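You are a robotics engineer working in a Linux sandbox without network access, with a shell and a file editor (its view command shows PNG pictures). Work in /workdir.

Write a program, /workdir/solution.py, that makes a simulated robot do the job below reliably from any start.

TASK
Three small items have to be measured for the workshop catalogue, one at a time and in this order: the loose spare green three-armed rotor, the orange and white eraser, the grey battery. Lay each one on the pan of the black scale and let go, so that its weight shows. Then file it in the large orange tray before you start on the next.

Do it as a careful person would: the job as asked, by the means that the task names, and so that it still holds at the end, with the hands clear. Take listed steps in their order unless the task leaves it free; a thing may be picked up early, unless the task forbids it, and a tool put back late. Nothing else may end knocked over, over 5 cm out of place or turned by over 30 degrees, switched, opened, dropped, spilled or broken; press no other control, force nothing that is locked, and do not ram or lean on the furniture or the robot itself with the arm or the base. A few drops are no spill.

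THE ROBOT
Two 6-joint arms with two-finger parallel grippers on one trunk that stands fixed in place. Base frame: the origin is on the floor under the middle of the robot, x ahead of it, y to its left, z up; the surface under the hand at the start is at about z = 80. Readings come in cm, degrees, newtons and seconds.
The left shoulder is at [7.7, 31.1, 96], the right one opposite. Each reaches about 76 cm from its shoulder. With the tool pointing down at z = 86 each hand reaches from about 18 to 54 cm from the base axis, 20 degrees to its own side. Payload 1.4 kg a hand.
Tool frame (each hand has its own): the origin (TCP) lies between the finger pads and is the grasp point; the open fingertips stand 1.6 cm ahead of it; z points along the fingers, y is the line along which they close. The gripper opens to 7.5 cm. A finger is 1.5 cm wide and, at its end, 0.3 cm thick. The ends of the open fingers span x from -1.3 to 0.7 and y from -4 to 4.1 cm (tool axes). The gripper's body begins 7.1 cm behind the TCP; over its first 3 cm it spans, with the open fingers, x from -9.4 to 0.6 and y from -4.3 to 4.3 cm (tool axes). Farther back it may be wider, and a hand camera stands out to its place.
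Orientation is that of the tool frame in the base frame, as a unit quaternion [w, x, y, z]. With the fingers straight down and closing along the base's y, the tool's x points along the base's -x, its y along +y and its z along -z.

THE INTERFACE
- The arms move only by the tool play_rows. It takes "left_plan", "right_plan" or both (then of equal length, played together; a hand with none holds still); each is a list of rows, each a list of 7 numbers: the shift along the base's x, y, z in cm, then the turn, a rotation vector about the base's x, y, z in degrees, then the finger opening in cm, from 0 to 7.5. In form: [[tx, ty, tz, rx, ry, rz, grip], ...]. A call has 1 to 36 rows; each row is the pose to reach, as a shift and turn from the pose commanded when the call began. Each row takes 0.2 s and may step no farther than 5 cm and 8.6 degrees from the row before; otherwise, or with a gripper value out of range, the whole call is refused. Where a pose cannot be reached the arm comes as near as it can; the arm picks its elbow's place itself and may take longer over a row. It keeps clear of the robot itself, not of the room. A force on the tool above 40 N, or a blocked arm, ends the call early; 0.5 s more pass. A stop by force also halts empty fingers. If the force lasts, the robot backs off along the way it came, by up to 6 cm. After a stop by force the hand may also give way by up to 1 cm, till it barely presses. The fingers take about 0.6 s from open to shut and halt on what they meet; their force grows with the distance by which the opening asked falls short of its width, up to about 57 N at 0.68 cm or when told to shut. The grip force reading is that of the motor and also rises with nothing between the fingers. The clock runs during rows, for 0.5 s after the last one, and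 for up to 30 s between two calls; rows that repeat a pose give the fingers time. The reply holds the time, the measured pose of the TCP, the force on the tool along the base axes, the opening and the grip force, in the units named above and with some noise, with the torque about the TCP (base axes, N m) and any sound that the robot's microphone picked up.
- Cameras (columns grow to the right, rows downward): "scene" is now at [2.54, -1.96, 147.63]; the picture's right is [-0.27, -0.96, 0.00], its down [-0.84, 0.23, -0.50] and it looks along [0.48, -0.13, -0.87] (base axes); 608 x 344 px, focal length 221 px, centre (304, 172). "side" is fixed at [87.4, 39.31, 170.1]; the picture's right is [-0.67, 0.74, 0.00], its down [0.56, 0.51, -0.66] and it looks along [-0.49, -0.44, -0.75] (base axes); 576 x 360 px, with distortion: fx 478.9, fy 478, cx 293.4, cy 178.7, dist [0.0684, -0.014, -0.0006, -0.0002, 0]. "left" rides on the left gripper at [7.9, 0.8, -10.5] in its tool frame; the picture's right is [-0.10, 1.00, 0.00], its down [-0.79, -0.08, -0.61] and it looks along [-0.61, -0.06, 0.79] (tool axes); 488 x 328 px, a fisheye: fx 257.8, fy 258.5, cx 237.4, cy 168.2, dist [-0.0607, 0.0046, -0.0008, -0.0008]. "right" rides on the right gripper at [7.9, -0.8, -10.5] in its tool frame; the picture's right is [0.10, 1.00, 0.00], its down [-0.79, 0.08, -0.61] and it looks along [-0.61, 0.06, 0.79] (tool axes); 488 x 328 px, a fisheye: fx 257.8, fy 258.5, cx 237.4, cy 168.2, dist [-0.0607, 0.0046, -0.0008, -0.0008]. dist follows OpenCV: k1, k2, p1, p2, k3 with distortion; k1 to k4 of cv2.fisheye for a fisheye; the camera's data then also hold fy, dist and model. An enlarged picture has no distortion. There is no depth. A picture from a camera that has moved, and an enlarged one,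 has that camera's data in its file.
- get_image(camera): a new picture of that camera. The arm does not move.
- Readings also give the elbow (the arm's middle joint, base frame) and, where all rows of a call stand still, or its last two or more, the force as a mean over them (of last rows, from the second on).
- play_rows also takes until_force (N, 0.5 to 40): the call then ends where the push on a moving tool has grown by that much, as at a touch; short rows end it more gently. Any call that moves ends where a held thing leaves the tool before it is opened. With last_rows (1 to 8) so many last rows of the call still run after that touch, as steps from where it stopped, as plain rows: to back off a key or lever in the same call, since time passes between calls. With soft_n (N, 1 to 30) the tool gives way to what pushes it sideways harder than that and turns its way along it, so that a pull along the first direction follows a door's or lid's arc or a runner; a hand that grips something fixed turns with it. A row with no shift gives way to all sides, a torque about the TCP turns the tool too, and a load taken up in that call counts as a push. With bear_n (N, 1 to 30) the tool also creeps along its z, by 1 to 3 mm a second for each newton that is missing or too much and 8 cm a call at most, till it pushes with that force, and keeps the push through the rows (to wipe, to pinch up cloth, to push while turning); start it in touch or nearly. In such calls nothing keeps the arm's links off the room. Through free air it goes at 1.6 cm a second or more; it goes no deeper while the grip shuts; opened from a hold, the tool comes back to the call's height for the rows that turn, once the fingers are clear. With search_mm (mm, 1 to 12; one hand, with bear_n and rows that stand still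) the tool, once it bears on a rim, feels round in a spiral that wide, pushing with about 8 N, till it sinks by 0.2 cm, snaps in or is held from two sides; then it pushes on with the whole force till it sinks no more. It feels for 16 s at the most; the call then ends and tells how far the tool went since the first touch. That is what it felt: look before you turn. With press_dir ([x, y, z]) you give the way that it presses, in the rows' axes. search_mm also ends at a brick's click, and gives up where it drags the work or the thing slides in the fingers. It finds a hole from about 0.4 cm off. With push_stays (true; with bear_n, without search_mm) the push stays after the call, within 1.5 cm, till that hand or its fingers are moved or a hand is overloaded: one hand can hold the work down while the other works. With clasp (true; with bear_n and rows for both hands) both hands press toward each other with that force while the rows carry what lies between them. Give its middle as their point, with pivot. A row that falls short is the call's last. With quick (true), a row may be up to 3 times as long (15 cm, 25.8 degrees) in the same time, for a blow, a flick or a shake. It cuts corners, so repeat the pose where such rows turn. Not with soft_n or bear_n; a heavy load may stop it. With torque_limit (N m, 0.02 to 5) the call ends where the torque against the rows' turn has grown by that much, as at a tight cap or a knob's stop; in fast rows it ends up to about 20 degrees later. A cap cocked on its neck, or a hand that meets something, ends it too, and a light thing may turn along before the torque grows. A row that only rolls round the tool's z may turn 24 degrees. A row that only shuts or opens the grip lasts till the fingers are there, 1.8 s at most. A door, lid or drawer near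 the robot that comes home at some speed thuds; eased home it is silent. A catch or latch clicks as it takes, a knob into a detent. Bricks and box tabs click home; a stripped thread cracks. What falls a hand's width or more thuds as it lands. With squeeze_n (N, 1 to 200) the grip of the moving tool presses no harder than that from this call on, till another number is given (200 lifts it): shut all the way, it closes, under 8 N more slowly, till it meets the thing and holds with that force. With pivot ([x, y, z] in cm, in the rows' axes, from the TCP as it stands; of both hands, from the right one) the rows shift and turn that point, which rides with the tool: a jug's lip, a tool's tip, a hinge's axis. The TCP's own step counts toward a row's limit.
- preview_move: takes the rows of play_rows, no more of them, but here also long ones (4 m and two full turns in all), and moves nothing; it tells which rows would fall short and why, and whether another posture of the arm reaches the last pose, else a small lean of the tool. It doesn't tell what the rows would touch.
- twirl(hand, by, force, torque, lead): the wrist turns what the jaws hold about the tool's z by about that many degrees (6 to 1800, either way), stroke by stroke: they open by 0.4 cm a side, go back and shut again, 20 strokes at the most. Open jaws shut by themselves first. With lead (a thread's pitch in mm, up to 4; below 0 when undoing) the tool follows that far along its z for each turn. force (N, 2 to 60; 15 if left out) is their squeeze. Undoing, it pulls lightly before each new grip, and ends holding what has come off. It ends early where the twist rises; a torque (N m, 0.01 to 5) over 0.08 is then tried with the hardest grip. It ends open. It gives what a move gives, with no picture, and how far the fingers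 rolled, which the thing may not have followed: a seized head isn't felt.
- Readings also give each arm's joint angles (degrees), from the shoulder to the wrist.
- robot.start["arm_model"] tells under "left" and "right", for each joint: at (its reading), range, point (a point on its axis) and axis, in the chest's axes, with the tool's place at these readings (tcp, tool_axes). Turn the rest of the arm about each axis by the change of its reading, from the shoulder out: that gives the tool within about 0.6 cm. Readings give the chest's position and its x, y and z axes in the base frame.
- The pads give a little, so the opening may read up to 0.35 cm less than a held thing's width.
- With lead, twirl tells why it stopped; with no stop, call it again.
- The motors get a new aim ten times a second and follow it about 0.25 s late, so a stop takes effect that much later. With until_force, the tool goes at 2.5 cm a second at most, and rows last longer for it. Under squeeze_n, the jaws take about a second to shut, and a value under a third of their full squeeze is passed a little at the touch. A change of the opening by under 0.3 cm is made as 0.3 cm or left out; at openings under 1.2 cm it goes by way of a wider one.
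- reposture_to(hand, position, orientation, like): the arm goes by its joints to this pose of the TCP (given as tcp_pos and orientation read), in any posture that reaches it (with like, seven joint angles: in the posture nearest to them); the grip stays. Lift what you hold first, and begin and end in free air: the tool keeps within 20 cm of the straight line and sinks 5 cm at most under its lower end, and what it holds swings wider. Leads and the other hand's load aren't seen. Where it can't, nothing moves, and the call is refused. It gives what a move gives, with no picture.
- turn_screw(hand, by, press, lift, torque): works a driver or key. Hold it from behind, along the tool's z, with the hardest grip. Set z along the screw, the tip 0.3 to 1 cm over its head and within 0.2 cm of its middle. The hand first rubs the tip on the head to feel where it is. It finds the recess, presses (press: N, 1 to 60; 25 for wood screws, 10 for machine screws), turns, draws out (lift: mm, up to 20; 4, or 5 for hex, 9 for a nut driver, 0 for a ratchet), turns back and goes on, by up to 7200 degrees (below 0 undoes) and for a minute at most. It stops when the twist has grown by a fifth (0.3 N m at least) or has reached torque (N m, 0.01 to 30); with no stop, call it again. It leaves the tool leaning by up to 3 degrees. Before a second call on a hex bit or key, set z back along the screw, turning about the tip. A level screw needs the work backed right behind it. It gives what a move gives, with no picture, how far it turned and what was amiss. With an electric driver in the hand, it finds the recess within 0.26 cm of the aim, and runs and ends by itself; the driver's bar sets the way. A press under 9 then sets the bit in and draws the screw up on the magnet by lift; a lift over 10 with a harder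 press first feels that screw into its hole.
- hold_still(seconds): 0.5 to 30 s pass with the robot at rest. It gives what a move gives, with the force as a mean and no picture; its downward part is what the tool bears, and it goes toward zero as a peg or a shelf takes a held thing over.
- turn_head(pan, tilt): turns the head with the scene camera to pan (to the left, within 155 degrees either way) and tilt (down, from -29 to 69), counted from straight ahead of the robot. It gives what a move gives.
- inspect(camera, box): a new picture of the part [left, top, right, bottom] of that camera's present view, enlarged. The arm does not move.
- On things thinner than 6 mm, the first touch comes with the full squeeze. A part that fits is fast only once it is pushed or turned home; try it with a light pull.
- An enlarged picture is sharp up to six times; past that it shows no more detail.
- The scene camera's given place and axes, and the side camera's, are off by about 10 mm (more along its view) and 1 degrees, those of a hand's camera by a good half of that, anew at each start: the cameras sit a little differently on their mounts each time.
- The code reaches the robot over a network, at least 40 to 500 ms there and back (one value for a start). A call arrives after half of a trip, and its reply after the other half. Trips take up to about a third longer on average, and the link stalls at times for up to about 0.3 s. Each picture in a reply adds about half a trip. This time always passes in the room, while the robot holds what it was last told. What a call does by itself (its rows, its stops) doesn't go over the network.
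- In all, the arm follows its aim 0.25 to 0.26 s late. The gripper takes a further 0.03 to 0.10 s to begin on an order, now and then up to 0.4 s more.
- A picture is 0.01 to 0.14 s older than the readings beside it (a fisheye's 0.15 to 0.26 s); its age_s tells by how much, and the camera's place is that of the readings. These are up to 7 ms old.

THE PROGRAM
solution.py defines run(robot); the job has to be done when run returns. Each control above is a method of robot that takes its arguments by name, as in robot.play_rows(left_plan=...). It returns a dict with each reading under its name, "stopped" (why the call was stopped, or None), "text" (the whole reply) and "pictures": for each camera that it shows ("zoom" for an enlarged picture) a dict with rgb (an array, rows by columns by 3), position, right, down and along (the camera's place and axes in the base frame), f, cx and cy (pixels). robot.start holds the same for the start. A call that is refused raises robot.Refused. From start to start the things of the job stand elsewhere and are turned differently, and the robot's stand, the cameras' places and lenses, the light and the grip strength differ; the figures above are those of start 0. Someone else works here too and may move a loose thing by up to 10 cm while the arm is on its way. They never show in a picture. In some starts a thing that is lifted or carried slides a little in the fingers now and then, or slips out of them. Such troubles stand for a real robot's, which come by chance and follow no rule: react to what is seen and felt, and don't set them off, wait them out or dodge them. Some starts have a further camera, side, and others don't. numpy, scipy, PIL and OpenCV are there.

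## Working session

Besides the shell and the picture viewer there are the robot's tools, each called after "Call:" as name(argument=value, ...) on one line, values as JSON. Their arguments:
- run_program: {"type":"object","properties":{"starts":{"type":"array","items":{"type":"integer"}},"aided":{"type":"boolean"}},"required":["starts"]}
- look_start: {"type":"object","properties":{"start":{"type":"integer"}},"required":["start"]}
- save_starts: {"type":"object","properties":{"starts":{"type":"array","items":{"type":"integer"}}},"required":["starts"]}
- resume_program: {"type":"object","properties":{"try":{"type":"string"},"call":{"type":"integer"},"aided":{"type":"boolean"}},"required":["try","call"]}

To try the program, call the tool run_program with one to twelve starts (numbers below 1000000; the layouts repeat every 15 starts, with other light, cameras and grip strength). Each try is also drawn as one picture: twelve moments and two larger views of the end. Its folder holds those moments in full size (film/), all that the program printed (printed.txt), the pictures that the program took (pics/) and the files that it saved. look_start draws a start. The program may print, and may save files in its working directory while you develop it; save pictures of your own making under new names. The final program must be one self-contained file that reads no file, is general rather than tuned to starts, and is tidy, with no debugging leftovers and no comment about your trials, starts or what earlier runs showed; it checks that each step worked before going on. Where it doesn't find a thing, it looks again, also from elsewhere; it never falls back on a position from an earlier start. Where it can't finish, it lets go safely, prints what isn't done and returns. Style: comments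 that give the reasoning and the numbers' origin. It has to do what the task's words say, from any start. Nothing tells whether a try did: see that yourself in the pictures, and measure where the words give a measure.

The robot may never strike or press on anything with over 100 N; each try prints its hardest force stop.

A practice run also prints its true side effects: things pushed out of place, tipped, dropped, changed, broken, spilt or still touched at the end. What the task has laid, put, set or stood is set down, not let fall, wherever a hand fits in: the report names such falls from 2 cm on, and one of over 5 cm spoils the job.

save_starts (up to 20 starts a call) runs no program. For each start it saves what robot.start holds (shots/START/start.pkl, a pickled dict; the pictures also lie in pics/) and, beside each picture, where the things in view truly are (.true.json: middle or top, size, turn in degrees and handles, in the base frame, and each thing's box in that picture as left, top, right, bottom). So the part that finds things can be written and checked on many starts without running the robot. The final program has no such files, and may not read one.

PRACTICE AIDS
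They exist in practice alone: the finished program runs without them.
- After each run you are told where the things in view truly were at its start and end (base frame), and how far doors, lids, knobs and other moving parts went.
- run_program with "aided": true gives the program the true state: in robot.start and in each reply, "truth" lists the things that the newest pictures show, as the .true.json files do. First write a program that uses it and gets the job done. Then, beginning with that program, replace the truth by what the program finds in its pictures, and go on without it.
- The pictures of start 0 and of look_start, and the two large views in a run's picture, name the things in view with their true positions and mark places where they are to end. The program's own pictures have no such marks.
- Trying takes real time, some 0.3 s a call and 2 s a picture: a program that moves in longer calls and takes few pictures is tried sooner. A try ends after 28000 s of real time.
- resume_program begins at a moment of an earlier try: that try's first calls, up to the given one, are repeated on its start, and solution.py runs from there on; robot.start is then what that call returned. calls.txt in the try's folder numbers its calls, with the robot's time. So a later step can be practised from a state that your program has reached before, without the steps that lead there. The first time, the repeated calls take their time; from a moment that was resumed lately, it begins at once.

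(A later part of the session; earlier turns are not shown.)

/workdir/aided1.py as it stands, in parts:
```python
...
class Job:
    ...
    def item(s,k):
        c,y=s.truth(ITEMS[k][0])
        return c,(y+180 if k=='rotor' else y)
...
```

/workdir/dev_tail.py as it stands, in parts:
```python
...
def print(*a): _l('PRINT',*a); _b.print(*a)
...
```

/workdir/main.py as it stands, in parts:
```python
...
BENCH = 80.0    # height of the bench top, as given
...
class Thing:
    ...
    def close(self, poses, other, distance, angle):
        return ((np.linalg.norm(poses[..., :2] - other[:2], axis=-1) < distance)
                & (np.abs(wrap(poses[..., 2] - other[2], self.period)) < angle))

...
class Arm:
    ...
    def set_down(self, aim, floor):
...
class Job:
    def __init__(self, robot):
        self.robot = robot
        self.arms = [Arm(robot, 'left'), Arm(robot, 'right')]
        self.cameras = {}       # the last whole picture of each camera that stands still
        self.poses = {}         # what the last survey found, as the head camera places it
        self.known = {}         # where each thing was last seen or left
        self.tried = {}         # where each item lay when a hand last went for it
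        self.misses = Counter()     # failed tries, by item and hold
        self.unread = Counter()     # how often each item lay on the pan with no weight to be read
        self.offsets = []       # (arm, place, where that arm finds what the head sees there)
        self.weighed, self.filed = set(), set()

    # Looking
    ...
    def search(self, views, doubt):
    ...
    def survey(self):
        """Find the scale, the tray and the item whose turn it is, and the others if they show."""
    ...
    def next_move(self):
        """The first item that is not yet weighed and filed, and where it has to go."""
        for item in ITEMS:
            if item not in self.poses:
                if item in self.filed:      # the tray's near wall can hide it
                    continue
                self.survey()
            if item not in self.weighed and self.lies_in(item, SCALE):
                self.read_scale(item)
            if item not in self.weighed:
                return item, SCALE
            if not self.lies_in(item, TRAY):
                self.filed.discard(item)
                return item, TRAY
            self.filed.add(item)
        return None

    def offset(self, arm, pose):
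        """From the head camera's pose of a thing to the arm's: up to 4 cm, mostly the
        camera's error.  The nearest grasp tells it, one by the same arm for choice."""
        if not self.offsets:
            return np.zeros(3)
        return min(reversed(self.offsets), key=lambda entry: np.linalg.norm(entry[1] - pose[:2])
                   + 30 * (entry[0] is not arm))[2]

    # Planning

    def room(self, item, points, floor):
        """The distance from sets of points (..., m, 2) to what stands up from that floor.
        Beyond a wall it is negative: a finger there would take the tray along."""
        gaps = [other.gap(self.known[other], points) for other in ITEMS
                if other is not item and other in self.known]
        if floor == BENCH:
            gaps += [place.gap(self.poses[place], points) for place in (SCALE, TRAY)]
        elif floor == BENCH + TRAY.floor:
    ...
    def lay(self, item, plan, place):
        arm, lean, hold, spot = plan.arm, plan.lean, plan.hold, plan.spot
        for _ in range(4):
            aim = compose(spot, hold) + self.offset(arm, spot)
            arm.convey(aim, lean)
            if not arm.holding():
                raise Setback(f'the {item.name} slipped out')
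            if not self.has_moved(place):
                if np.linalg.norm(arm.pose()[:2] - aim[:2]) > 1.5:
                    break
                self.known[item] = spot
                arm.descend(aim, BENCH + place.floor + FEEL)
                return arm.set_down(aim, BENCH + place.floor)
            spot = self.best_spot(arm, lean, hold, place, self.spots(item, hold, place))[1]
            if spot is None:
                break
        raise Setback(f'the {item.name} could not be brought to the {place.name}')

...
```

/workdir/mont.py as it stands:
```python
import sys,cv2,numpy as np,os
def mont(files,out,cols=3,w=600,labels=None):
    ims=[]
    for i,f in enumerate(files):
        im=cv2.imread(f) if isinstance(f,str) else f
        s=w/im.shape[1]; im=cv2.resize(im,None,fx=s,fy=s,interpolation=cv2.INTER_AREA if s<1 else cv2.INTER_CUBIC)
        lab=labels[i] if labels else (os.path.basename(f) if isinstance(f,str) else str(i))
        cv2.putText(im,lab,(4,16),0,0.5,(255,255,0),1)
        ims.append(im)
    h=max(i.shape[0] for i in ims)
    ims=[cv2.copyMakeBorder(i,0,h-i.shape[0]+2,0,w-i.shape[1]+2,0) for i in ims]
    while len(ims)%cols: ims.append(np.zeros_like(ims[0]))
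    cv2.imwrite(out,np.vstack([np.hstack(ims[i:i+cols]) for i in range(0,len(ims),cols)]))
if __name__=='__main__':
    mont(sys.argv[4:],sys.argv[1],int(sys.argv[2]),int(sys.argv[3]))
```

```bash
cd /workdir && cp main.py solution.py && cp main.py main_v4.py && md5sum solution.py && awk 'length>100' solution.py | wc -l && diff main_v3.py solution.py
```

```text
f528a0267c44d6ca2dd7140eb97e9b2c  solution.py
0
885,887c885,892
<         if plan is None and place is TRAY and not self.lies_in(item, SCALE):
<             # No one arm reaches both ends; the pan, which both reach, serves as a stage.
<             place, plan = SCALE, self.plan(item, SCALE)
---
>         # If no one arm reaches both ends, or only at full stretch, the item goes by way of
>         # the pan's middle, which both reach.  Within 3 cm is as near as it can be laid.
>         awkward = plan is None or plan.lean == LEANS[-1]
>         middle = compose(self.poses[SCALE], SCALE.area[2:])
>         if place is TRAY and awkward and not item.close(self.poses[item], middle, 3, 360):
>             stage = self.plan(item, SCALE)
>             if plan is None or stage is not None and stage.lean < plan.lean:
>                 place, plan = SCALE, stage
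```

Call:
run_program(starts=[30000,30016,30032,30048,30064,30080,30096,30112], aided=false)

```text
start 30000: the program ran to its end; ended at 440 s after 285 calls; force stops 0; side effects: none; picture: runs/023_start30000/film.png
truly, at the start (base frame, cm): spare printed rotor without magnets middle [53.2, 11.9, 80.5], turned -97.0 degrees; bench scale pan top [47.3, -6.1, 81.8], turned -90.0 degrees; orange block tray top [49.5, -35.0, 80.2], turned -133.0 degrees; eraser middle [34.3, 11.1, 80.6], turned 98.0 degrees; grey battery middle [34.7, 18.5, 80.5], turned 41.0 degrees; bench scale tare button middle [36.9, -11.6, 81.9], slid to -0.0 (shut 0.0, open 0.2); bench scale middle [45.5, -6.1, 80.9], turned -90.0 degrees; orange block tray middle [49.5, -35.0, 80.8], turned -133.0 degrees; orange battery middle [62.7, 21.2, 80.7], turned -86.0 degrees; yellow battery tray middle [64.5, 18.9, 80.5], turned -84.0 degrees; yellow release key middle [68.6, -6.1, 83.8], slid to -0.0 (shut 0.0, open 0.5); orange battery middle [65.8, 21.2, 80.7], turned -98.0 degrees; wooden ball dish middle [65.5, 5.9, 81.1], turned -90.0 degrees; medium rail middle [70.0, -16.0, 81.8], turned -90.0 degrees; start tile middle [70.0, -7.0, 82.5], turned -90.0 degrees; green lever middle [70.0, -25.0, 85.8], turned to -0.0 degrees (shut 0.0, open 360.0)
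truly, at the end (base frame, cm): spare printed rotor without magnets middle [45.2, -38.1, 80.7], turned 107.0 degrees; bench scale pan top [47.3, -6.1, 81.8], turned -90.0 degrees; orange block tray top [49.5, -35.0, 80.2], turned -133.0 degrees; eraser middle [50.2, -30.6, 80.8], turned 5.0 degrees; grey battery middle [50.6, -34.2, 80.7], turned 3.0 degrees; orange block tray middle [49.5, -35.0, 80.8], turned -133.0 degrees; pencil middle [57.8, 49.5, 80.4], turned -85.0 degrees; bench scale tare button middle [36.9, -11.6, 81.9], slid to -0.0 (shut 0.0, open 0.2)
truly, parts that move: bench scale tare button slides from 0 (shut) to 2 (open) mm: -0 at the start, -0 to -0 on the way, -0 at the end; yellow release key slides from 0 (shut) to 5 (open) mm: -0 at the start, -0 to -0 on the way, -0 at the end; green lever turns from 0 (shut) to 360 (open) degrees: -0 at the start, -0 to -0 on the way, -0 at the end; test key slides from 0 (shut) to 3 (open) mm: -0 at the start, -0 to -0 on the way, -0 at the end
Looking again: the rotor is gone from under the hand.
All three items are weighed and filed.

start 30016: the program ran to its end; ended at 455 s after 293 calls; force stops 0; side effects: none; picture: runs/023_start30016/film.png
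truly, at the start (base frame, cm): spare printed rotor without magnets middle [50.5, 24.5, 80.5], turned -8.0 degrees; bench scale pan top [47.3, -6.0, 81.8], turned -90.0 degrees; orange block tray top [50.0, -28.5, 80.2], turned 159.0 degrees; eraser middle [53.3, 12.5, 80.6], turned 143.0 degrees; grey battery middle [35.9, 14.3, 80.5], turned 79.0 degrees; bench scale tare button middle [36.9, -11.5, 81.9], slid to -0.0 (shut 0.0, open 0.2); bench scale middle [45.5, -6.0, 80.9], turned -90.0 degrees; orange block tray middle [50.0, -28.5, 80.8], turned 159.0 degrees; pencil middle [57.8, 49.5, 80.4], turned -85.0 degrees; yellow release key middle [68.6, -6.1, 83.8], slid to -0.0 (shut 0.0, open 0.5); blue ball middle [64.3, 4.5, 81.1], turned -90.0 degrees; green ball middle [63.8, 7.0, 81.1], turned -90.0 degrees; medium rail middle [70.0, -16.0, 81.8], turned -90.0 degrees; green lever middle [70.0, -25.0, 85.8], turned to -0.0 degrees (shut 0.0, open 360.0); start tile middle [70.0, -7.0, 82.5], turned -90.0 degrees; riser block middle [70.0, -7.0, 80.6], turned -150.0 degrees
truly, at the end (base frame, cm): spare printed rotor without magnets middle [46.4, -26.0, 80.7], turned -63.0 degrees; bench scale pan top [47.3, -6.0, 81.8], turned -90.0 degrees; orange block tray top [50.0, -28.5, 80.2], turned 159.0 degrees; eraser middle [53.4, -31.4, 80.8], turned 178.0 degrees; grey battery middle [53.8, -27.4, 80.7], turned 12.0 degrees; pencil middle [57.8, 49.5, 80.4], turned -85.0 degrees; orange block tray middle [50.0, -28.5, 80.8], turned 159.0 degrees; bench scale tare button middle [36.9, -11.5, 81.9], slid to -0.0 (shut 0.0, open 0.2)
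truly, parts that move: bench scale tare button slides from 0 (shut) to 2 (open) mm: -0 at the start, -0 to -0 on the way, -0 at the end; yellow release key slides from 0 (shut) to 5 (open) mm: -0 at the start, -0 to -0 on the way, -0 at the end; green lever turns from 0 (shut) to 360 (open) degrees: -0 at the start, -0 to -0 on the way, -0 at the end; test key slides from 0 (shut) to 3 (open) mm: -0 at the start, -0 to -0 on the way, -0 at the end
All three items are weighed and filed.

start 30032: the program ran to its end; ended at 476 s after 281 calls; force stops 0; side effects: none; picture: runs/023_start30032/film.png
truly, at the start (base frame, cm): spare printed rotor without magnets middle [41.9, 16.7, 80.5], turned -21.0 degrees; bench scale pan top [37.3, -10.7, 81.8], turned -90.0 degrees; orange block tray top [36.4, -45.3, 80.2], turned -64.0 degrees; eraser middle [32.2, 6.3, 80.6], turned -81.0 degrees; grey battery middle [24.7, 13.8, 80.5], turned 83.0 degrees; bench scale tare button middle [26.9, -16.2, 81.9], slid to -0.0 (shut 0.0, open 0.2); bench scale middle [35.5, -10.7, 80.9], turned -90.0 degrees; pencil middle [47.8, 44.5, 80.4], turned -85.0 degrees; yellow release key middle [58.6, -11.1, 83.8], slid to -0.0 (shut 0.0, open 0.5); orange block tray middle [36.4, -45.3, 80.8], turned -64.0 degrees; blue ball middle [54.3, -0.2, 81.1], turned -90.0 degrees; start tile middle [60.0, -12.0, 82.5], turned -90.0 degrees; medium rail middle [60.0, -21.0, 81.8], turned -90.0 degrees; green lever middle [60.0, -30.0, 85.8], turned to -0.0 degrees (shut 0.0, open 360.0); green ball middle [53.8, 2.3, 81.1], turned -90.0 degrees; riser block middle [60.0, -12.0, 80.6], turned -150.0 degrees
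truly, at the end (base frame, cm): spare printed rotor without magnets middle [32.7, -40.5, 80.7], turned -148.0 degrees; bench scale pan top [37.3, -10.7, 81.8], turned -90.0 degrees; orange block tray top [36.4, -45.3, 80.2], turned -64.0 degrees; eraser middle [37.5, -47.4, 80.8], turned 151.0 degrees; grey battery middle [36.0, -41.6, 80.7], turned -29.0 degrees; orange block tray middle [36.4, -45.3, 80.8], turned -64.0 degrees; pencil middle [47.8, 44.5, 80.4], turned -85.0 degrees; catch tile middle [60.0, -54.0, 88.6], turned -90.0 degrees; riser block middle [60.0, -54.0, 87.6], turned -30.0 degrees; riser block middle [60.0, -54.0, 86.6], turned -90.0 degrees; riser block middle [60.0, -54.0, 85.6], turned -90.0 degrees; long rail middle [60.0, -42.0, 89.1], turned -90.0 degrees; riser block middle [60.0, -54.0, 84.6], turned -90.0 degrees; riser block middle [60.0, -54.0, 83.6], turned -30.0 degrees; riser block middle [60.0, -54.0, 82.6], turned -30.0 degrees; riser block middle [60.0, -54.0, 81.6], turned 90.0 degrees
truly, parts that move: bench scale tare button slides from 0 (shut) to 2 (open) mm: -0 at the start, -0 to -0 on the way, -0 at the end; yellow release key slides from 0 (shut) to 5 (open) mm: -0 at the start, -0 to -0 on the way, -0 at the end; green lever turns from 0 (shut) to 360 (open) degrees: -0 at the start, -0 to -0 on the way, -0 at the end; test key slides from 0 (shut) to 3 (open) mm: -0 at the start, -0 to -0 on the way, -0 at the end
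All three items are weighed and filed.

start 30048: the program ran to its end; ended at 400 s after 290 calls; force stops 0; side effects: none; picture: runs/023_start30048/film.png
truly, at the start (base frame, cm): spare printed rotor without magnets middle [38.5, 23.1, 80.5], turned -26.0 degrees; bench scale pan top [39.0, 5.0, 81.8], turned -90.0 degrees; orange block tray top [41.1, -29.0, 80.2], turned -105.0 degrees; eraser middle [31.2, 22.0, 80.6], turned -90.0 degrees; grey battery middle [29.4, 33.0, 80.5], turned -110.0 degrees; bench scale tare button middle [28.6, -0.5, 81.9], slid to -0.0 (shut 0.0, open 0.2); bench scale middle [37.2, 5.0, 80.9], turned -90.0 degrees; orange battery middle [54.4, 32.3, 80.7], turned -86.0 degrees; green ball middle [55.5, 18.0, 81.1], turned -90.0 degrees; blue ball middle [56.0, 15.5, 81.1], turned -90.0 degrees; yellow battery tray middle [56.2, 30.0, 80.5], turned -84.0 degrees; wooden ball dish middle [57.2, 17.0, 81.1], turned -90.0 degrees; orange battery middle [57.5, 32.3, 80.7], turned -98.0 degrees; orange block tray middle [41.1, -29.0, 80.8], turned -105.0 degrees; yellow release key middle [63.6, -1.1, 83.8], slid to -0.0 (shut 0.0, open 0.5); battery tester middle [68.2, 26.7, 80.8], turned -82.0 degrees
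truly, at the end (base frame, cm): spare printed rotor without magnets middle [41.0, -32.1, 80.7], turned -122.0 degrees; bench scale pan top [39.0, 5.0, 81.8], turned -90.0 degrees; orange block tray top [41.1, -29.0, 80.2], turned -105.0 degrees; eraser middle [42.7, -24.3, 80.8], turned -17.0 degrees; grey battery middle [38.3, -28.3, 80.7], turned -166.0 degrees; pencil middle [52.8, 54.5, 80.4], turned -85.0 degrees; orange block tray middle [41.1, -29.0, 80.8], turned -105.0 degrees; orange battery middle [54.4, 32.3, 80.7], turned -86.0 degrees; red release key middle [63.1, -57.1, 83.3], slid to -0.0 (shut 0.0, open 0.5); orange battery middle [57.5, 32.3, 80.7], turned -98.0 degrees; catch tile middle [65.0, -44.0, 88.6], turned -90.0 degrees; riser block middle [65.0, -44.0, 87.6], turned -30.0 degrees; yellow battery tray middle [56.2, 30.0, 80.5], turned -84.0 degrees; riser block middle [65.0, -44.0, 86.6], turned -90.0 degrees; riser block middle [65.0, -44.0, 85.6], turned -90.0 degrees; riser block middle [65.0, -44.0, 84.6], turned -90.0 degrees
truly, parts that move: bench scale tare button slides from 0 (shut) to 2 (open) mm: -0 at the start, -0 to -0 on the way, -0 at the end; yellow release key slides from 0 (shut) to 5 (open) mm: -0 at the start, -0 to -0 on the way, -0 at the end; red release key slides from 0 (shut) to 5 (open) mm: -0 at the start, -0 to -0 on the way, -0 at the end; test key slides from 0 (shut) to 3 (open) mm: -0 at the start, -0 to -0 on the way, -0 at the end; green lever turns from 0 (shut) to 360 (open) degrees: -0 at the start, -0 to -0 on the way, -0 at the end
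All three items are weighed and filed.

start 30064: the program ran to its end; ended at 476 s after 294 calls; force stops 0; side effects: none; picture: runs/023_start30064/film.png
truly, at the start (base frame, cm): spare printed rotor without magnets middle [44.4, 24.1, 80.5], turned 6.0 degrees; bench scale pan top [42.3, 4.0, 81.8], turned -90.0 degrees; orange block tray top [46.5, -27.4, 80.2], turned 32.0 degrees; eraser middle [33.5, 28.0, 80.6], turned -102.0 degrees; grey battery middle [30.9, 36.3, 80.5], turned 34.0 degrees; bench scale tare button middle [31.9, -1.5, 81.9], slid to -0.0 (shut 0.0, open 0.2); bench scale middle [40.5, 4.0, 80.9], turned -90.0 degrees; orange battery middle [57.7, 31.3, 80.7], turned -86.0 degrees; pencil middle [52.8, 49.5, 80.4], turned -85.0 degrees; yellow battery tray middle [59.5, 29.0, 80.5], turned -84.0 degrees; orange battery middle [60.8, 31.3, 80.7], turned -98.0 degrees; orange block tray middle [46.5, -27.4, 80.8], turned 32.0 degrees; green ball middle [58.8, 17.0, 81.1], turned -90.0 degrees; blue ball middle [59.3, 14.5, 81.1], turned -90.0 degrees; silver ball middle [61.4, 17.4, 81.1], turned -90.0 degrees; wooden ball dish middle [60.5, 16.0, 81.1], turned -90.0 degrees
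truly, at the end (base frame, cm): spare printed rotor without magnets middle [48.6, -23.0, 80.7], turned -90.0 degrees; bench scale pan top [42.3, 4.0, 81.8], turned -90.0 degrees; orange block tray top [46.5, -27.4, 80.2], turned 32.0 degrees; eraser middle [41.2, -29.4, 80.8], turned 2.0 degrees; grey battery middle [46.5, -27.7, 80.7], turned 1.0 degrees; pencil middle [52.8, 49.5, 80.4], turned -85.0 degrees; orange block tray middle [46.5, -27.4, 80.8], turned 32.0 degrees; catch tile middle [65.0, -49.0, 88.6], turned -90.0 degrees; riser block middle [65.0, -49.0, 87.6], turned -30.0 degrees; riser block middle [65.0, -49.0, 86.6], turned -90.0 degrees; riser block middle [65.0, -49.0, 85.6], turned -90.0 degrees; riser block middle [65.0, -49.0, 84.6], turned -90.0 degrees; red release key middle [63.1, -62.1, 83.3], slid to -0.0 (shut 0.0, open 0.5); riser block middle [65.0, -49.0, 83.6], turned -30.0 degrees; orange battery middle [57.7, 31.3, 80.7], turned -86.0 degrees; riser block middle [65.0, -49.0, 82.6], turned -30.0 degrees
truly, parts that move: bench scale tare button slides from 0 (shut) to 2 (open) mm: -0 at the start, -0 to -0 on the way, -0 at the end; yellow release key slides from 0 (shut) to 5 (open) mm: -0 at the start, -0 to -0 on the way, -0 at the end; red release key slides from 0 (shut) to 5 (open) mm: -0 at the start, -0 to -0 on the way, -0 at the end; test key slides from 0 (shut) to 3 (open) mm: -0 at the start, -0 to -0 on the way, -0 at the end; green lever turns from 0 (shut) to 360 (open) degrees: -0 at the start, -0 to -0 on the way, -0 at the end
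Looking again: the eraser is gone from under the hand.
All three items are weighed and filed.

start 30080: the program ran to its end; ended at 467 s after 315 calls; force stops 0; side effects: none; picture: runs/023_start30080/film.png
truly, at the start (base frame, cm): spare printed rotor without magnets middle [49.1, 17.6, 80.5], turned 120.0 degrees; bench scale pan top [48.1, 0.0, 81.8], turned -90.0 degrees; orange block tray top [44.8, -27.0, 80.2], turned -56.0 degrees; eraser middle [39.2, 12.9, 80.6], turned 124.0 degrees; grey battery middle [40.8, 29.3, 80.5], turned 126.0 degrees; bench scale tare button middle [37.7, -5.5, 81.9], slid to -0.0 (shut 0.0, open 0.2); bench scale middle [46.3, 0.0, 80.9], turned -90.0 degrees; orange block tray middle [44.8, -27.0, 80.8], turned -56.0 degrees; orange battery middle [63.4, 27.3, 80.7], turned -86.0 degrees; yellow battery tray middle [65.3, 25.0, 80.5], turned -84.0 degrees; orange battery middle [66.6, 27.3, 80.7], turned -98.0 degrees; wooden ball dish middle [66.3, 12.0, 81.1], turned -90.0 degrees; pencil middle [52.8, 49.5, 80.4], turned -85.0 degrees; yellow release key middle [63.6, -6.1, 83.8], slid to -0.0 (shut 0.0, open 0.5); start tile middle [65.0, -7.0, 82.5], turned -90.0 degrees; riser block middle [65.0, -7.0, 80.6], turned -150.0 degrees
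truly, at the end (base frame, cm): spare printed rotor without magnets middle [45.6, -29.3, 80.7], turned 60.0 degrees; bench scale pan top [48.1, 0.0, 81.8], turned -90.0 degrees; orange block tray top [44.8, -27.0, 80.2], turned -56.0 degrees; eraser middle [40.5, -22.6, 80.8], turned -166.0 degrees; grey battery middle [47.4, -30.8, 81.2], turned 178.0 degrees; pencil middle [52.8, 49.5, 80.4], turned -85.0 degrees; orange block tray middle [44.8, -27.0, 80.8], turned -56.0 degrees; catch tile middle [65.0, -49.0, 88.6], turned -90.0 degrees; riser block middle [65.0, -49.0, 87.6], turned -30.0 degrees; riser block middle [65.0, -49.0, 86.6], turned -90.0 degrees; riser block middle [65.0, -49.0, 85.6], turned -90.0 degrees; riser block middle [65.0, -49.0, 84.6], turned -90.0 degrees; red release key middle [63.2, -62.1, 83.3], slid to -0.0 (shut 0.0, open 0.5); riser block middle [65.0, -49.0, 83.6], turned -30.0 degrees; riser block middle [65.0, -49.0, 82.6], turned -30.0 degrees; riser block middle [65.0, -49.0, 81.6], turned 90.0 degrees
truly, parts that move: bench scale tare button slides from 0 (shut) to 2 (open) mm: -0 at the start, -0 to -0 on the way, -0 at the end; yellow release key slides from 0 (shut) to 5 (open) mm: -0 at the start, -0 to -0 on the way, -0 at the end; green lever turns from 0 (shut) to 360 (open) degrees: -0 at the start, -0 to -0 on the way, -0 at the end; red release key slides from 0 (shut) to 5 (open) mm: -0 at the start, -0 to -0 on the way, -0 at the end; test key slides from 0 (shut) to 3 (open) mm: -0 at the start, -0 to -0 on the way, -0 at the end
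All three items are weighed and filed.

start 30096: the program ran to its end; ended at 496 s after 280 calls; force stops 0; side effects: none; picture: runs/023_start30096/film.png
truly, at the start (base frame, cm): spare printed rotor without magnets middle [41.9, 17.3, 80.5], turned -100.0 degrees; bench scale pan top [37.3, -6.2, 81.8], turned -90.0 degrees; orange block tray top [38.4, -37.0, 80.2], turned -18.0 degrees; eraser middle [26.2, 18.4, 80.6], turned -92.0 degrees; grey battery middle [34.0, 24.5, 80.5], turned 133.0 degrees; bench scale tare button middle [26.9, -11.7, 81.9], slid to -0.0 (shut 0.0, open 0.2); bench scale middle [35.5, -6.2, 80.9], turned -90.0 degrees; pencil middle [47.8, 49.5, 80.4], turned -85.0 degrees; blue ball middle [54.3, 4.3, 81.1], turned -90.0 degrees; yellow release key middle [58.6, -6.1, 83.8], slid to -0.0 (shut 0.0, open 0.5); wooden ball dish middle [55.5, 5.8, 81.1], turned -90.0 degrees; red ball middle [56.9, 4.5, 81.1], turned -90.0 degrees; silver ball middle [56.4, 7.2, 81.1], turned -90.0 degrees; start tile middle [60.0, -7.0, 82.5], turned -90.0 degrees; orange block tray middle [38.4, -37.0, 80.8], turned -18.0 degrees; riser block middle [60.0, -7.0, 80.6], turned -150.0 degrees
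truly, at the end (base frame, cm): spare printed rotor without magnets middle [33.9, -33.6, 80.7], turned 169.0 degrees; bench scale pan top [37.3, -6.2, 81.8], turned -90.0 degrees; orange block tray top [38.4, -37.0, 80.2], turned -18.0 degrees; eraser middle [40.5, -39.1, 80.8], turned -11.0 degrees; grey battery middle [32.9, -37.0, 80.7], turned -161.0 degrees; orange block tray middle [38.4, -37.0, 80.8], turned -18.0 degrees; pencil middle [47.8, 49.5, 80.4], turned -85.0 degrees; catch tile middle [60.0, -49.0, 88.6], turned -90.0 degrees; riser block middle [60.0, -49.0, 87.6], turned -30.0 degrees; riser block middle [60.0, -49.0, 86.6], turned -90.0 degrees; riser block middle [60.0, -49.0, 85.6], turned -90.0 degrees; riser block middle [60.0, -49.0, 84.6], turned -90.0 degrees; red release key middle [58.2, -62.1, 83.3], slid to -0.0 (shut 0.0, open 0.5); riser block middle [60.0, -49.0, 83.6], turned -30.0 degrees; riser block middle [60.0, -49.0, 82.6], turned -30.0 degrees; riser block middle [60.0, -49.0, 81.6], turned 90.0 degrees
truly, parts that move: bench scale tare button slides from 0 (shut) to 2 (open) mm: -0 at the start, -0 to -0 on the way, -0 at the end; yellow release key slides from 0 (shut) to 5 (open) mm: -0 at the start, -0 to -0 on the way, -0 at the end; red release key slides from 0 (shut) to 5 (open) mm: -0 at the start, -0 to -0 on the way, -0 at the end; test key slides from 0 (shut) to 3 (open) mm: -0 at the start, -0 to -0 on the way, -0 at the end; green lever turns from 0 (shut) to 360 (open) degrees: -0 at the start, -0 to -0 on the way, -0 at the end
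All three items are weighed and filed.

start 30112: the program ran to its end; ended at 489 s after 331 calls; force stops 0; side effects: none; picture: runs/023_start30112/film.png
truly, at the start (base frame, cm): spare printed rotor without magnets middle [53.2, 18.5, 80.5], turned -49.0 degrees; bench scale pan top [47.3, 1.8, 81.8], turned -90.0 degrees; orange block tray top [54.9, -23.8, 80.2], turned 2.0 degrees; eraser middle [42.3, 15.5, 80.6], turned -53.0 degrees; grey battery middle [34.9, 17.9, 80.5], turned 0.0 degrees; bench scale tare button middle [36.9, -3.7, 81.9], slid to -0.0 (shut 0.0, open 0.2); bench scale middle [45.5, 1.8, 80.9], turned -90.0 degrees; orange block tray middle [54.9, -23.8, 80.8], turned 2.0 degrees; green lever middle [70.0, -20.0, 85.8], turned to -0.0 degrees (shut 0.0, open 360.0); yellow release key middle [68.6, -1.1, 83.8], slid to -0.0 (shut 0.0, open 0.5); medium rail middle [70.0, -11.0, 81.8], turned -90.0 degrees; green ball middle [63.8, 14.8, 81.1], turned -90.0 degrees; ball lift middle [70.0, -20.1, 85.6], turned -90.0 degrees; orange battery middle [62.7, 29.1, 80.7], turned -86.0 degrees; blue ball middle [64.3, 12.3, 81.1], turned -90.0 degrees; gold ball middle [70.0, -20.0, 81.4], turned -90.0 degrees
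truly, at the end (base frame, cm): spare printed rotor without magnets middle [47.9, -23.5, 80.7], turned -59.0 degrees; bench scale pan top [47.3, 1.8, 81.8], turned -90.0 degrees; orange block tray top [54.9, -23.8, 80.2], turned 2.0 degrees; eraser middle [56.7, -25.1, 80.8], turned 1.0 degrees; grey battery middle [57.6, -20.2, 80.7], turned 1.0 degrees; pencil middle [57.8, 54.5, 80.4], turned -85.0 degrees; orange block tray middle [54.9, -23.8, 80.8], turned 2.0 degrees
truly, parts that move: bench scale tare button slides from 0 (shut) to 2 (open) mm: -0 at the start, -0 to -0 on the way, -0 at the end; green lever turns from 0 (shut) to 360 (open) degrees: -0 at the start, -0 to -0 on the way, -0 at the end; yellow release key slides from 0 (shut) to 5 (open) mm: -0 at the start, -0 to -0 on the way, -0 at the end; red release key slides from 0 (shut) to 5 (open) mm: -0 at the start, -0 to -0 on the way, -0 at the end
Looking again: the eraser is not where it was expected.
All three items are weighed and filed.
```

```bash
cd /workdir && python3 surv.py 3 440 023_start30080 && cp v/t.png v/sa.png; tail -60 runs/023_start30080/calls.txt | awk '{printf "%s:%s:%s ",$1,$2,$4}'; ls runs/023_start30080/pics | tail -24
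```

```text
256:381.9:play_rows 257:383.0:play_rows 258:386.9:play_rows 259:387.1:inspect 260:387.5:inspect 261:387.8:inspect 262:399.3:inspect 263:406.9:play_rows 264:408.0:play_rows 265:408.2:inspect 266:409.7:play_rows 267:410.8:play_rows 268:411.0:inspect 269:412.4:play_rows 270:413.5:play_rows 271:414.8:play_rows 272:415.9:play_rows 273:417.0:play_rows 274:418.1:play_rows 275:419.2:play_rows 276:420.3:play_rows 277:421.4:play_rows 278:422.5:play_rows 279:423.6:play_rows 280:423.8:inspect 281:426.7:play_rows 282:428.0:play_rows 283:429.4:play_rows 284:431.1:play_rows 285:432.7:play_rows 286:434.4:play_rows 287:436.2:play_rows 288:437.3:play_rows 289:437.4:inspect 290:439.1:play_rows 291:440.2:play_rows 292:441.3:play_rows 293:442.4:play_rows 294:443.5:play_rows 295:444.6:play_rows 296:445.7:play_rows 297:446.8:play_rows 298:447.9:play_rows 299:448.9:play_rows 300:450.3:play_rows 301:451.5:play_rows 302:452.6:play_rows 303:453.7:play_rows 304:454.8:play_rows 305:455.9:play_rows 306:457.0:play_rows 307:458.1:play_rows 308:459.2:play_rows 309:460.7:play_rows 310:462.8:play_rows 311:463.9:play_rows 312:466.5:play_rows 313:466.6:inspect 314:466.9:inspect 315:467.3:inspect 278_zoom.json
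278_zoom.png
294_zoom.json
294_zoom.png
295_zoom.json
295_zoom.png
296_zoom.json
296_zoom.png
297_zoom.json
297_zoom.png
301_zoom.json
301_zoom.png
304_zoom.json
304_zoom.png
317_zoom.json
317_zoom.png
326_zoom.json
326_zoom.png
351_zoom.json
351_zoom.png
352_zoom.json
352_zoom.png
353_zoom.json
353_zoom.png
```

View /workdir/v/sa.png

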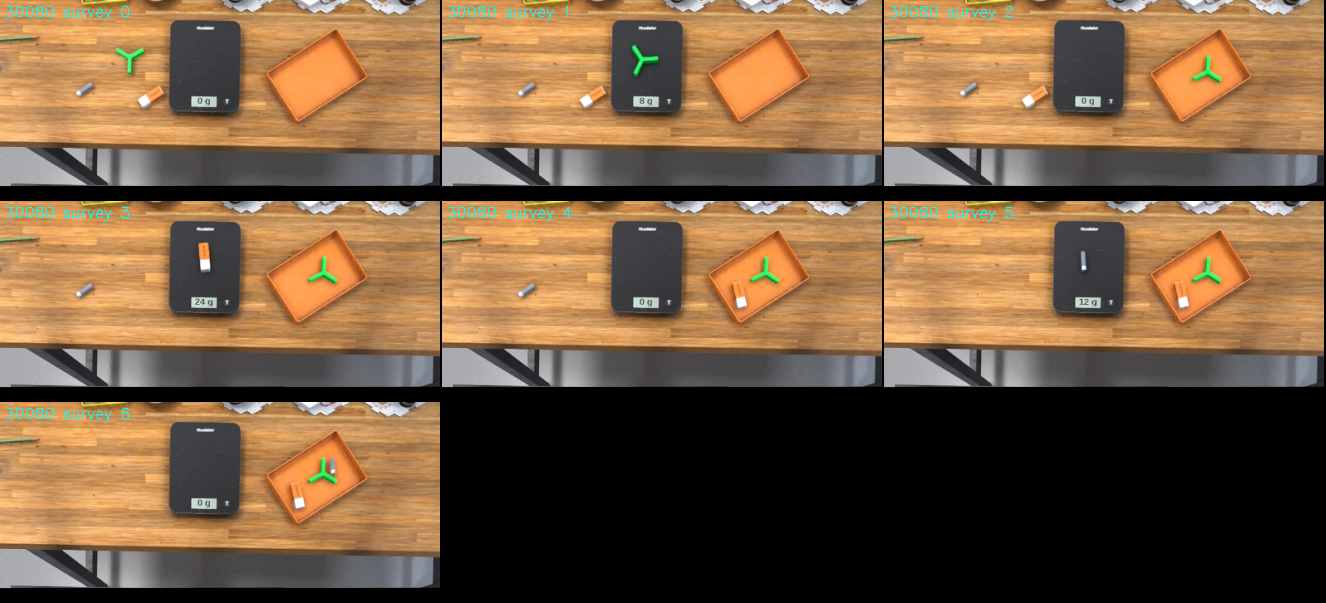

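```bash
cd /workdir && cat > t19.py <<'E'
import glob,re,ast,numpy as np
E=[];raw=[];res=[]
for f in sorted(glob.glob('runs/00[89]_*/log.txt')+glob.glob('runs/01[012]_*/log.txt')+glob.glob('runs/022_*/log.txt')):
    cur=None; out=[]
    for l in open(f):
        m=re.search(r'PLAN \S+ (\w+) (\w+) cost \S+ (\w+)',l)
        if m: cur=m.groups()
        if 'PRINT' in l or 'FAKE' in l: cur=None
        m=re.search(r'^\s*\S+\s+(\w+) \[.*\] vs known (\[.*?\])',l)
        if m and cur and m.group(1)==cur[0]:
            if cur[1]=='tray': out.append((cur[0][0],cur[2][0],np.array(ast.literal_eval(m.group(2)))))
            cur=None
    if len(out)>1:
        print(f[5:-8],*['%s%s %s'%(a,b,np.round(c,1).tolist()) for a,b,c in out])
        for p,q in zip(out[:-1],out[1:]):
            if p[1]==q[1] and max(np.linalg.norm(p[2][:2]),np.linalg.norm(q[2][:2]))<3.5: raw.append(np.linalg.norm(q[2][:2])); res.append(np.linalg.norm(q[2][:2]-p[2][:2]))
print(len(raw),np.percentile(raw,[50,90,100]).round(2),np.percentile(res,[50,90,100]).round(2))
E
python3 t19.py
```

```text
008_start0 rr [-1.1, 1.8, 1.6] er [-0.9, 1.4, 0.6] br [-1.1, 1.5, 1.8]
008_start10 rr [-1.5, 1.5, 1.8] er [-0.4, 1.1, -0.8] br [-1.3, 1.4, 2.3]
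008_start12 rr [-0.0, -0.3, 0.4] er [-0.6, -0.5, -1.0] br [-0.6, 0.0, 3.7]
008_start13 rr [-1.0, -0.3, -1.4] er [-0.3, -0.3, 0.6] br [-0.8, -0.2, 1.3]
008_start4 rr [-1.4, 0.0, -2.2] er [-0.7, -0.0, 1.7] br [-1.2, -0.1, 0.1]
008_start7 rr [-0.7, 0.4, 0.2] er [-0.6, 0.2, -3.0] br [-0.9, 0.5, 4.1]
009_start16 rr [0.1, 0.4, -3.2] er [-3.8, 0.1, 172.9] er [-0.2, -0.9, -1.8] br [-0.4, -0.2, -2.4]
009_start17 rr [-1.0, 0.8, -0.7] er [0.0, 0.1, 0.8] br [0.3, 1.2, -0.5]
009_start18 rr [0.7, 0.9, -2.1] er [0.1, 1.5, -11.9] br [0.3, 0.9, 0.4]
009_start20 rr [-1.1, 1.5, -3.4] er [-0.2, 1.1, -1.9] br [-0.2, 1.4, 3.7]
009_start21 rr [-0.4, 0.5, 2.5] er [0.2, 0.4, 1.4] br [-0.1, 0.8, 2.7]
009_start23 rr [0.0, -0.1, -0.7] er [0.4, 0.0, 0.2] br [-0.1, -0.0, 1.9]
009_start24 rr [-1.1, -0.3, 0.2] er [-0.1, -0.2, 5.0] br [-0.3, 0.4, 2.1]
009_start26 rr [-0.2, -0.7, 0.1] er [-0.5, -0.2, 2.9] br [-0.6, -0.4, 2.8]
009_start29 rr [-0.1, 0.6, 2.0] er [-0.6, 0.7, 0.7] br [0.2, 0.4, -1.7]
010_start31 rr [-0.8, -0.0, -4.0] er [-0.5, 0.2, -2.9] br [-0.9, 0.2, -2.8]
010_start32 rr [-1.3, 0.6, 0.2] er [-0.3, 0.4, 1.3] br [-0.3, 0.3, 1.9]
010_start37 rr [-0.5, 0.0, 0.9] br [-1.1, 0.2, 2.6]
010_start40 rr [-0.4, 1.5, 3.0] er [-0.6, 0.4, 3.6] br [-0.4, 0.7, 3.1]
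010_start43 rr [-0.8, -0.1, 0.6] er [-0.5, 0.2, 1.0] br [-0.4, 0.4, 1.5]
010_start44 rr [-0.6, -0.5, 3.9] er [-0.7, -0.6, 0.9] br [-1.1, -0.5, 2.5]
011_start45 rr [-1.3, 2.2, 2.9] er [-0.7, 1.4, 4.1] br [-0.5, 1.6, 2.0]
011_start48 rr [0.2, -1.6, -1.3] er [-0.5, -1.1, -3.2] br [-0.8, -1.3, 0.3]
011_start51 rr [-0.7, 0.4, 4.4] er [-0.4, 1.4, 4.9] br [-1.2, 1.7, 4.0]
011_start57 rr [-0.2, 0.7, 0.8] er [-0.2, -0.0, 1.3] br [-0.2, 0.0, 3.1]
022_start1000 rr [-1.3, 1.7, 2.0] er [-0.3, 1.2, 0.6] br [-1.8, 1.5, 0.5]
022_start1010 rr [-1.2, 1.2, -2.8] er [-1.2, 0.7, -0.8] br [-1.5, 1.3, -0.7]
022_start1012 rr [-0.8, 1.0, 0.5] er [-0.9, 1.1, 0.6] br [-1.4, 1.1, 2.2]
022_start1019 rr [-1.8, -0.7, 1.8] er [-0.8, -0.2, 2.3] br [-1.6, -0.4, 3.4]
56 [0.9  1.75 2.32] [0.54 1.09 1.44]
```

```bash
cd /workdir && python3 - <<'E'
s=open('main.py').read()
def rep(old,new):
    global s
    assert s.count(old)==1,old
    s=s.replace(old,new)
rep('''        self.weighed, self.filed = set(), set()
''','''        self.laid = None        # (arm, item, spot) of a move that has not been looked at yet
        self.weighed, self.filed = set(), set()
''')
rep('''camera's error.  The nearest grasp tells it, one by the same arm for choice."""''',
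    '''camera's error.  The nearest grasp or laying tells it, by the same arm for choice."""''')
rep('''                   + 30 * (entry[0] is not arm))[2]

''','''                   + 30 * (entry[0] is not arm))[2]

    def correct_aim(self):
        """An arm misses by much the same each time, so note how far off the last item lies."""
        (arm, item, spot), self.laid = self.laid, None
        # One that lies over 3.5 cm off, or turned, has rolled or was moved and tells nothing.
        if item in self.poses and item.close(self.poses[item], spot, 3.5, 15):
            miss = np.r_[self.poses[item][:2] - spot[:2], 0]
            self.offsets.append((arm, spot[:2], self.offset(arm, spot) - miss))

''')
rep('''                return arm.set_down(aim, BENCH + place.floor)
''','''                arm.set_down(aim, BENCH + place.floor)
                self.laid = arm, item, spot
                return
''')
rep('''                self.survey()
                move = self.next_move()
''','''                self.survey()
                if self.laid:
                    self.correct_aim()
                move = self.next_move()
''')
open('main.py','w').write(s)
E
awk 'length>100' main.py | wc -l; cat main.py dev_tail.py > solution.py
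```

```text
0
```

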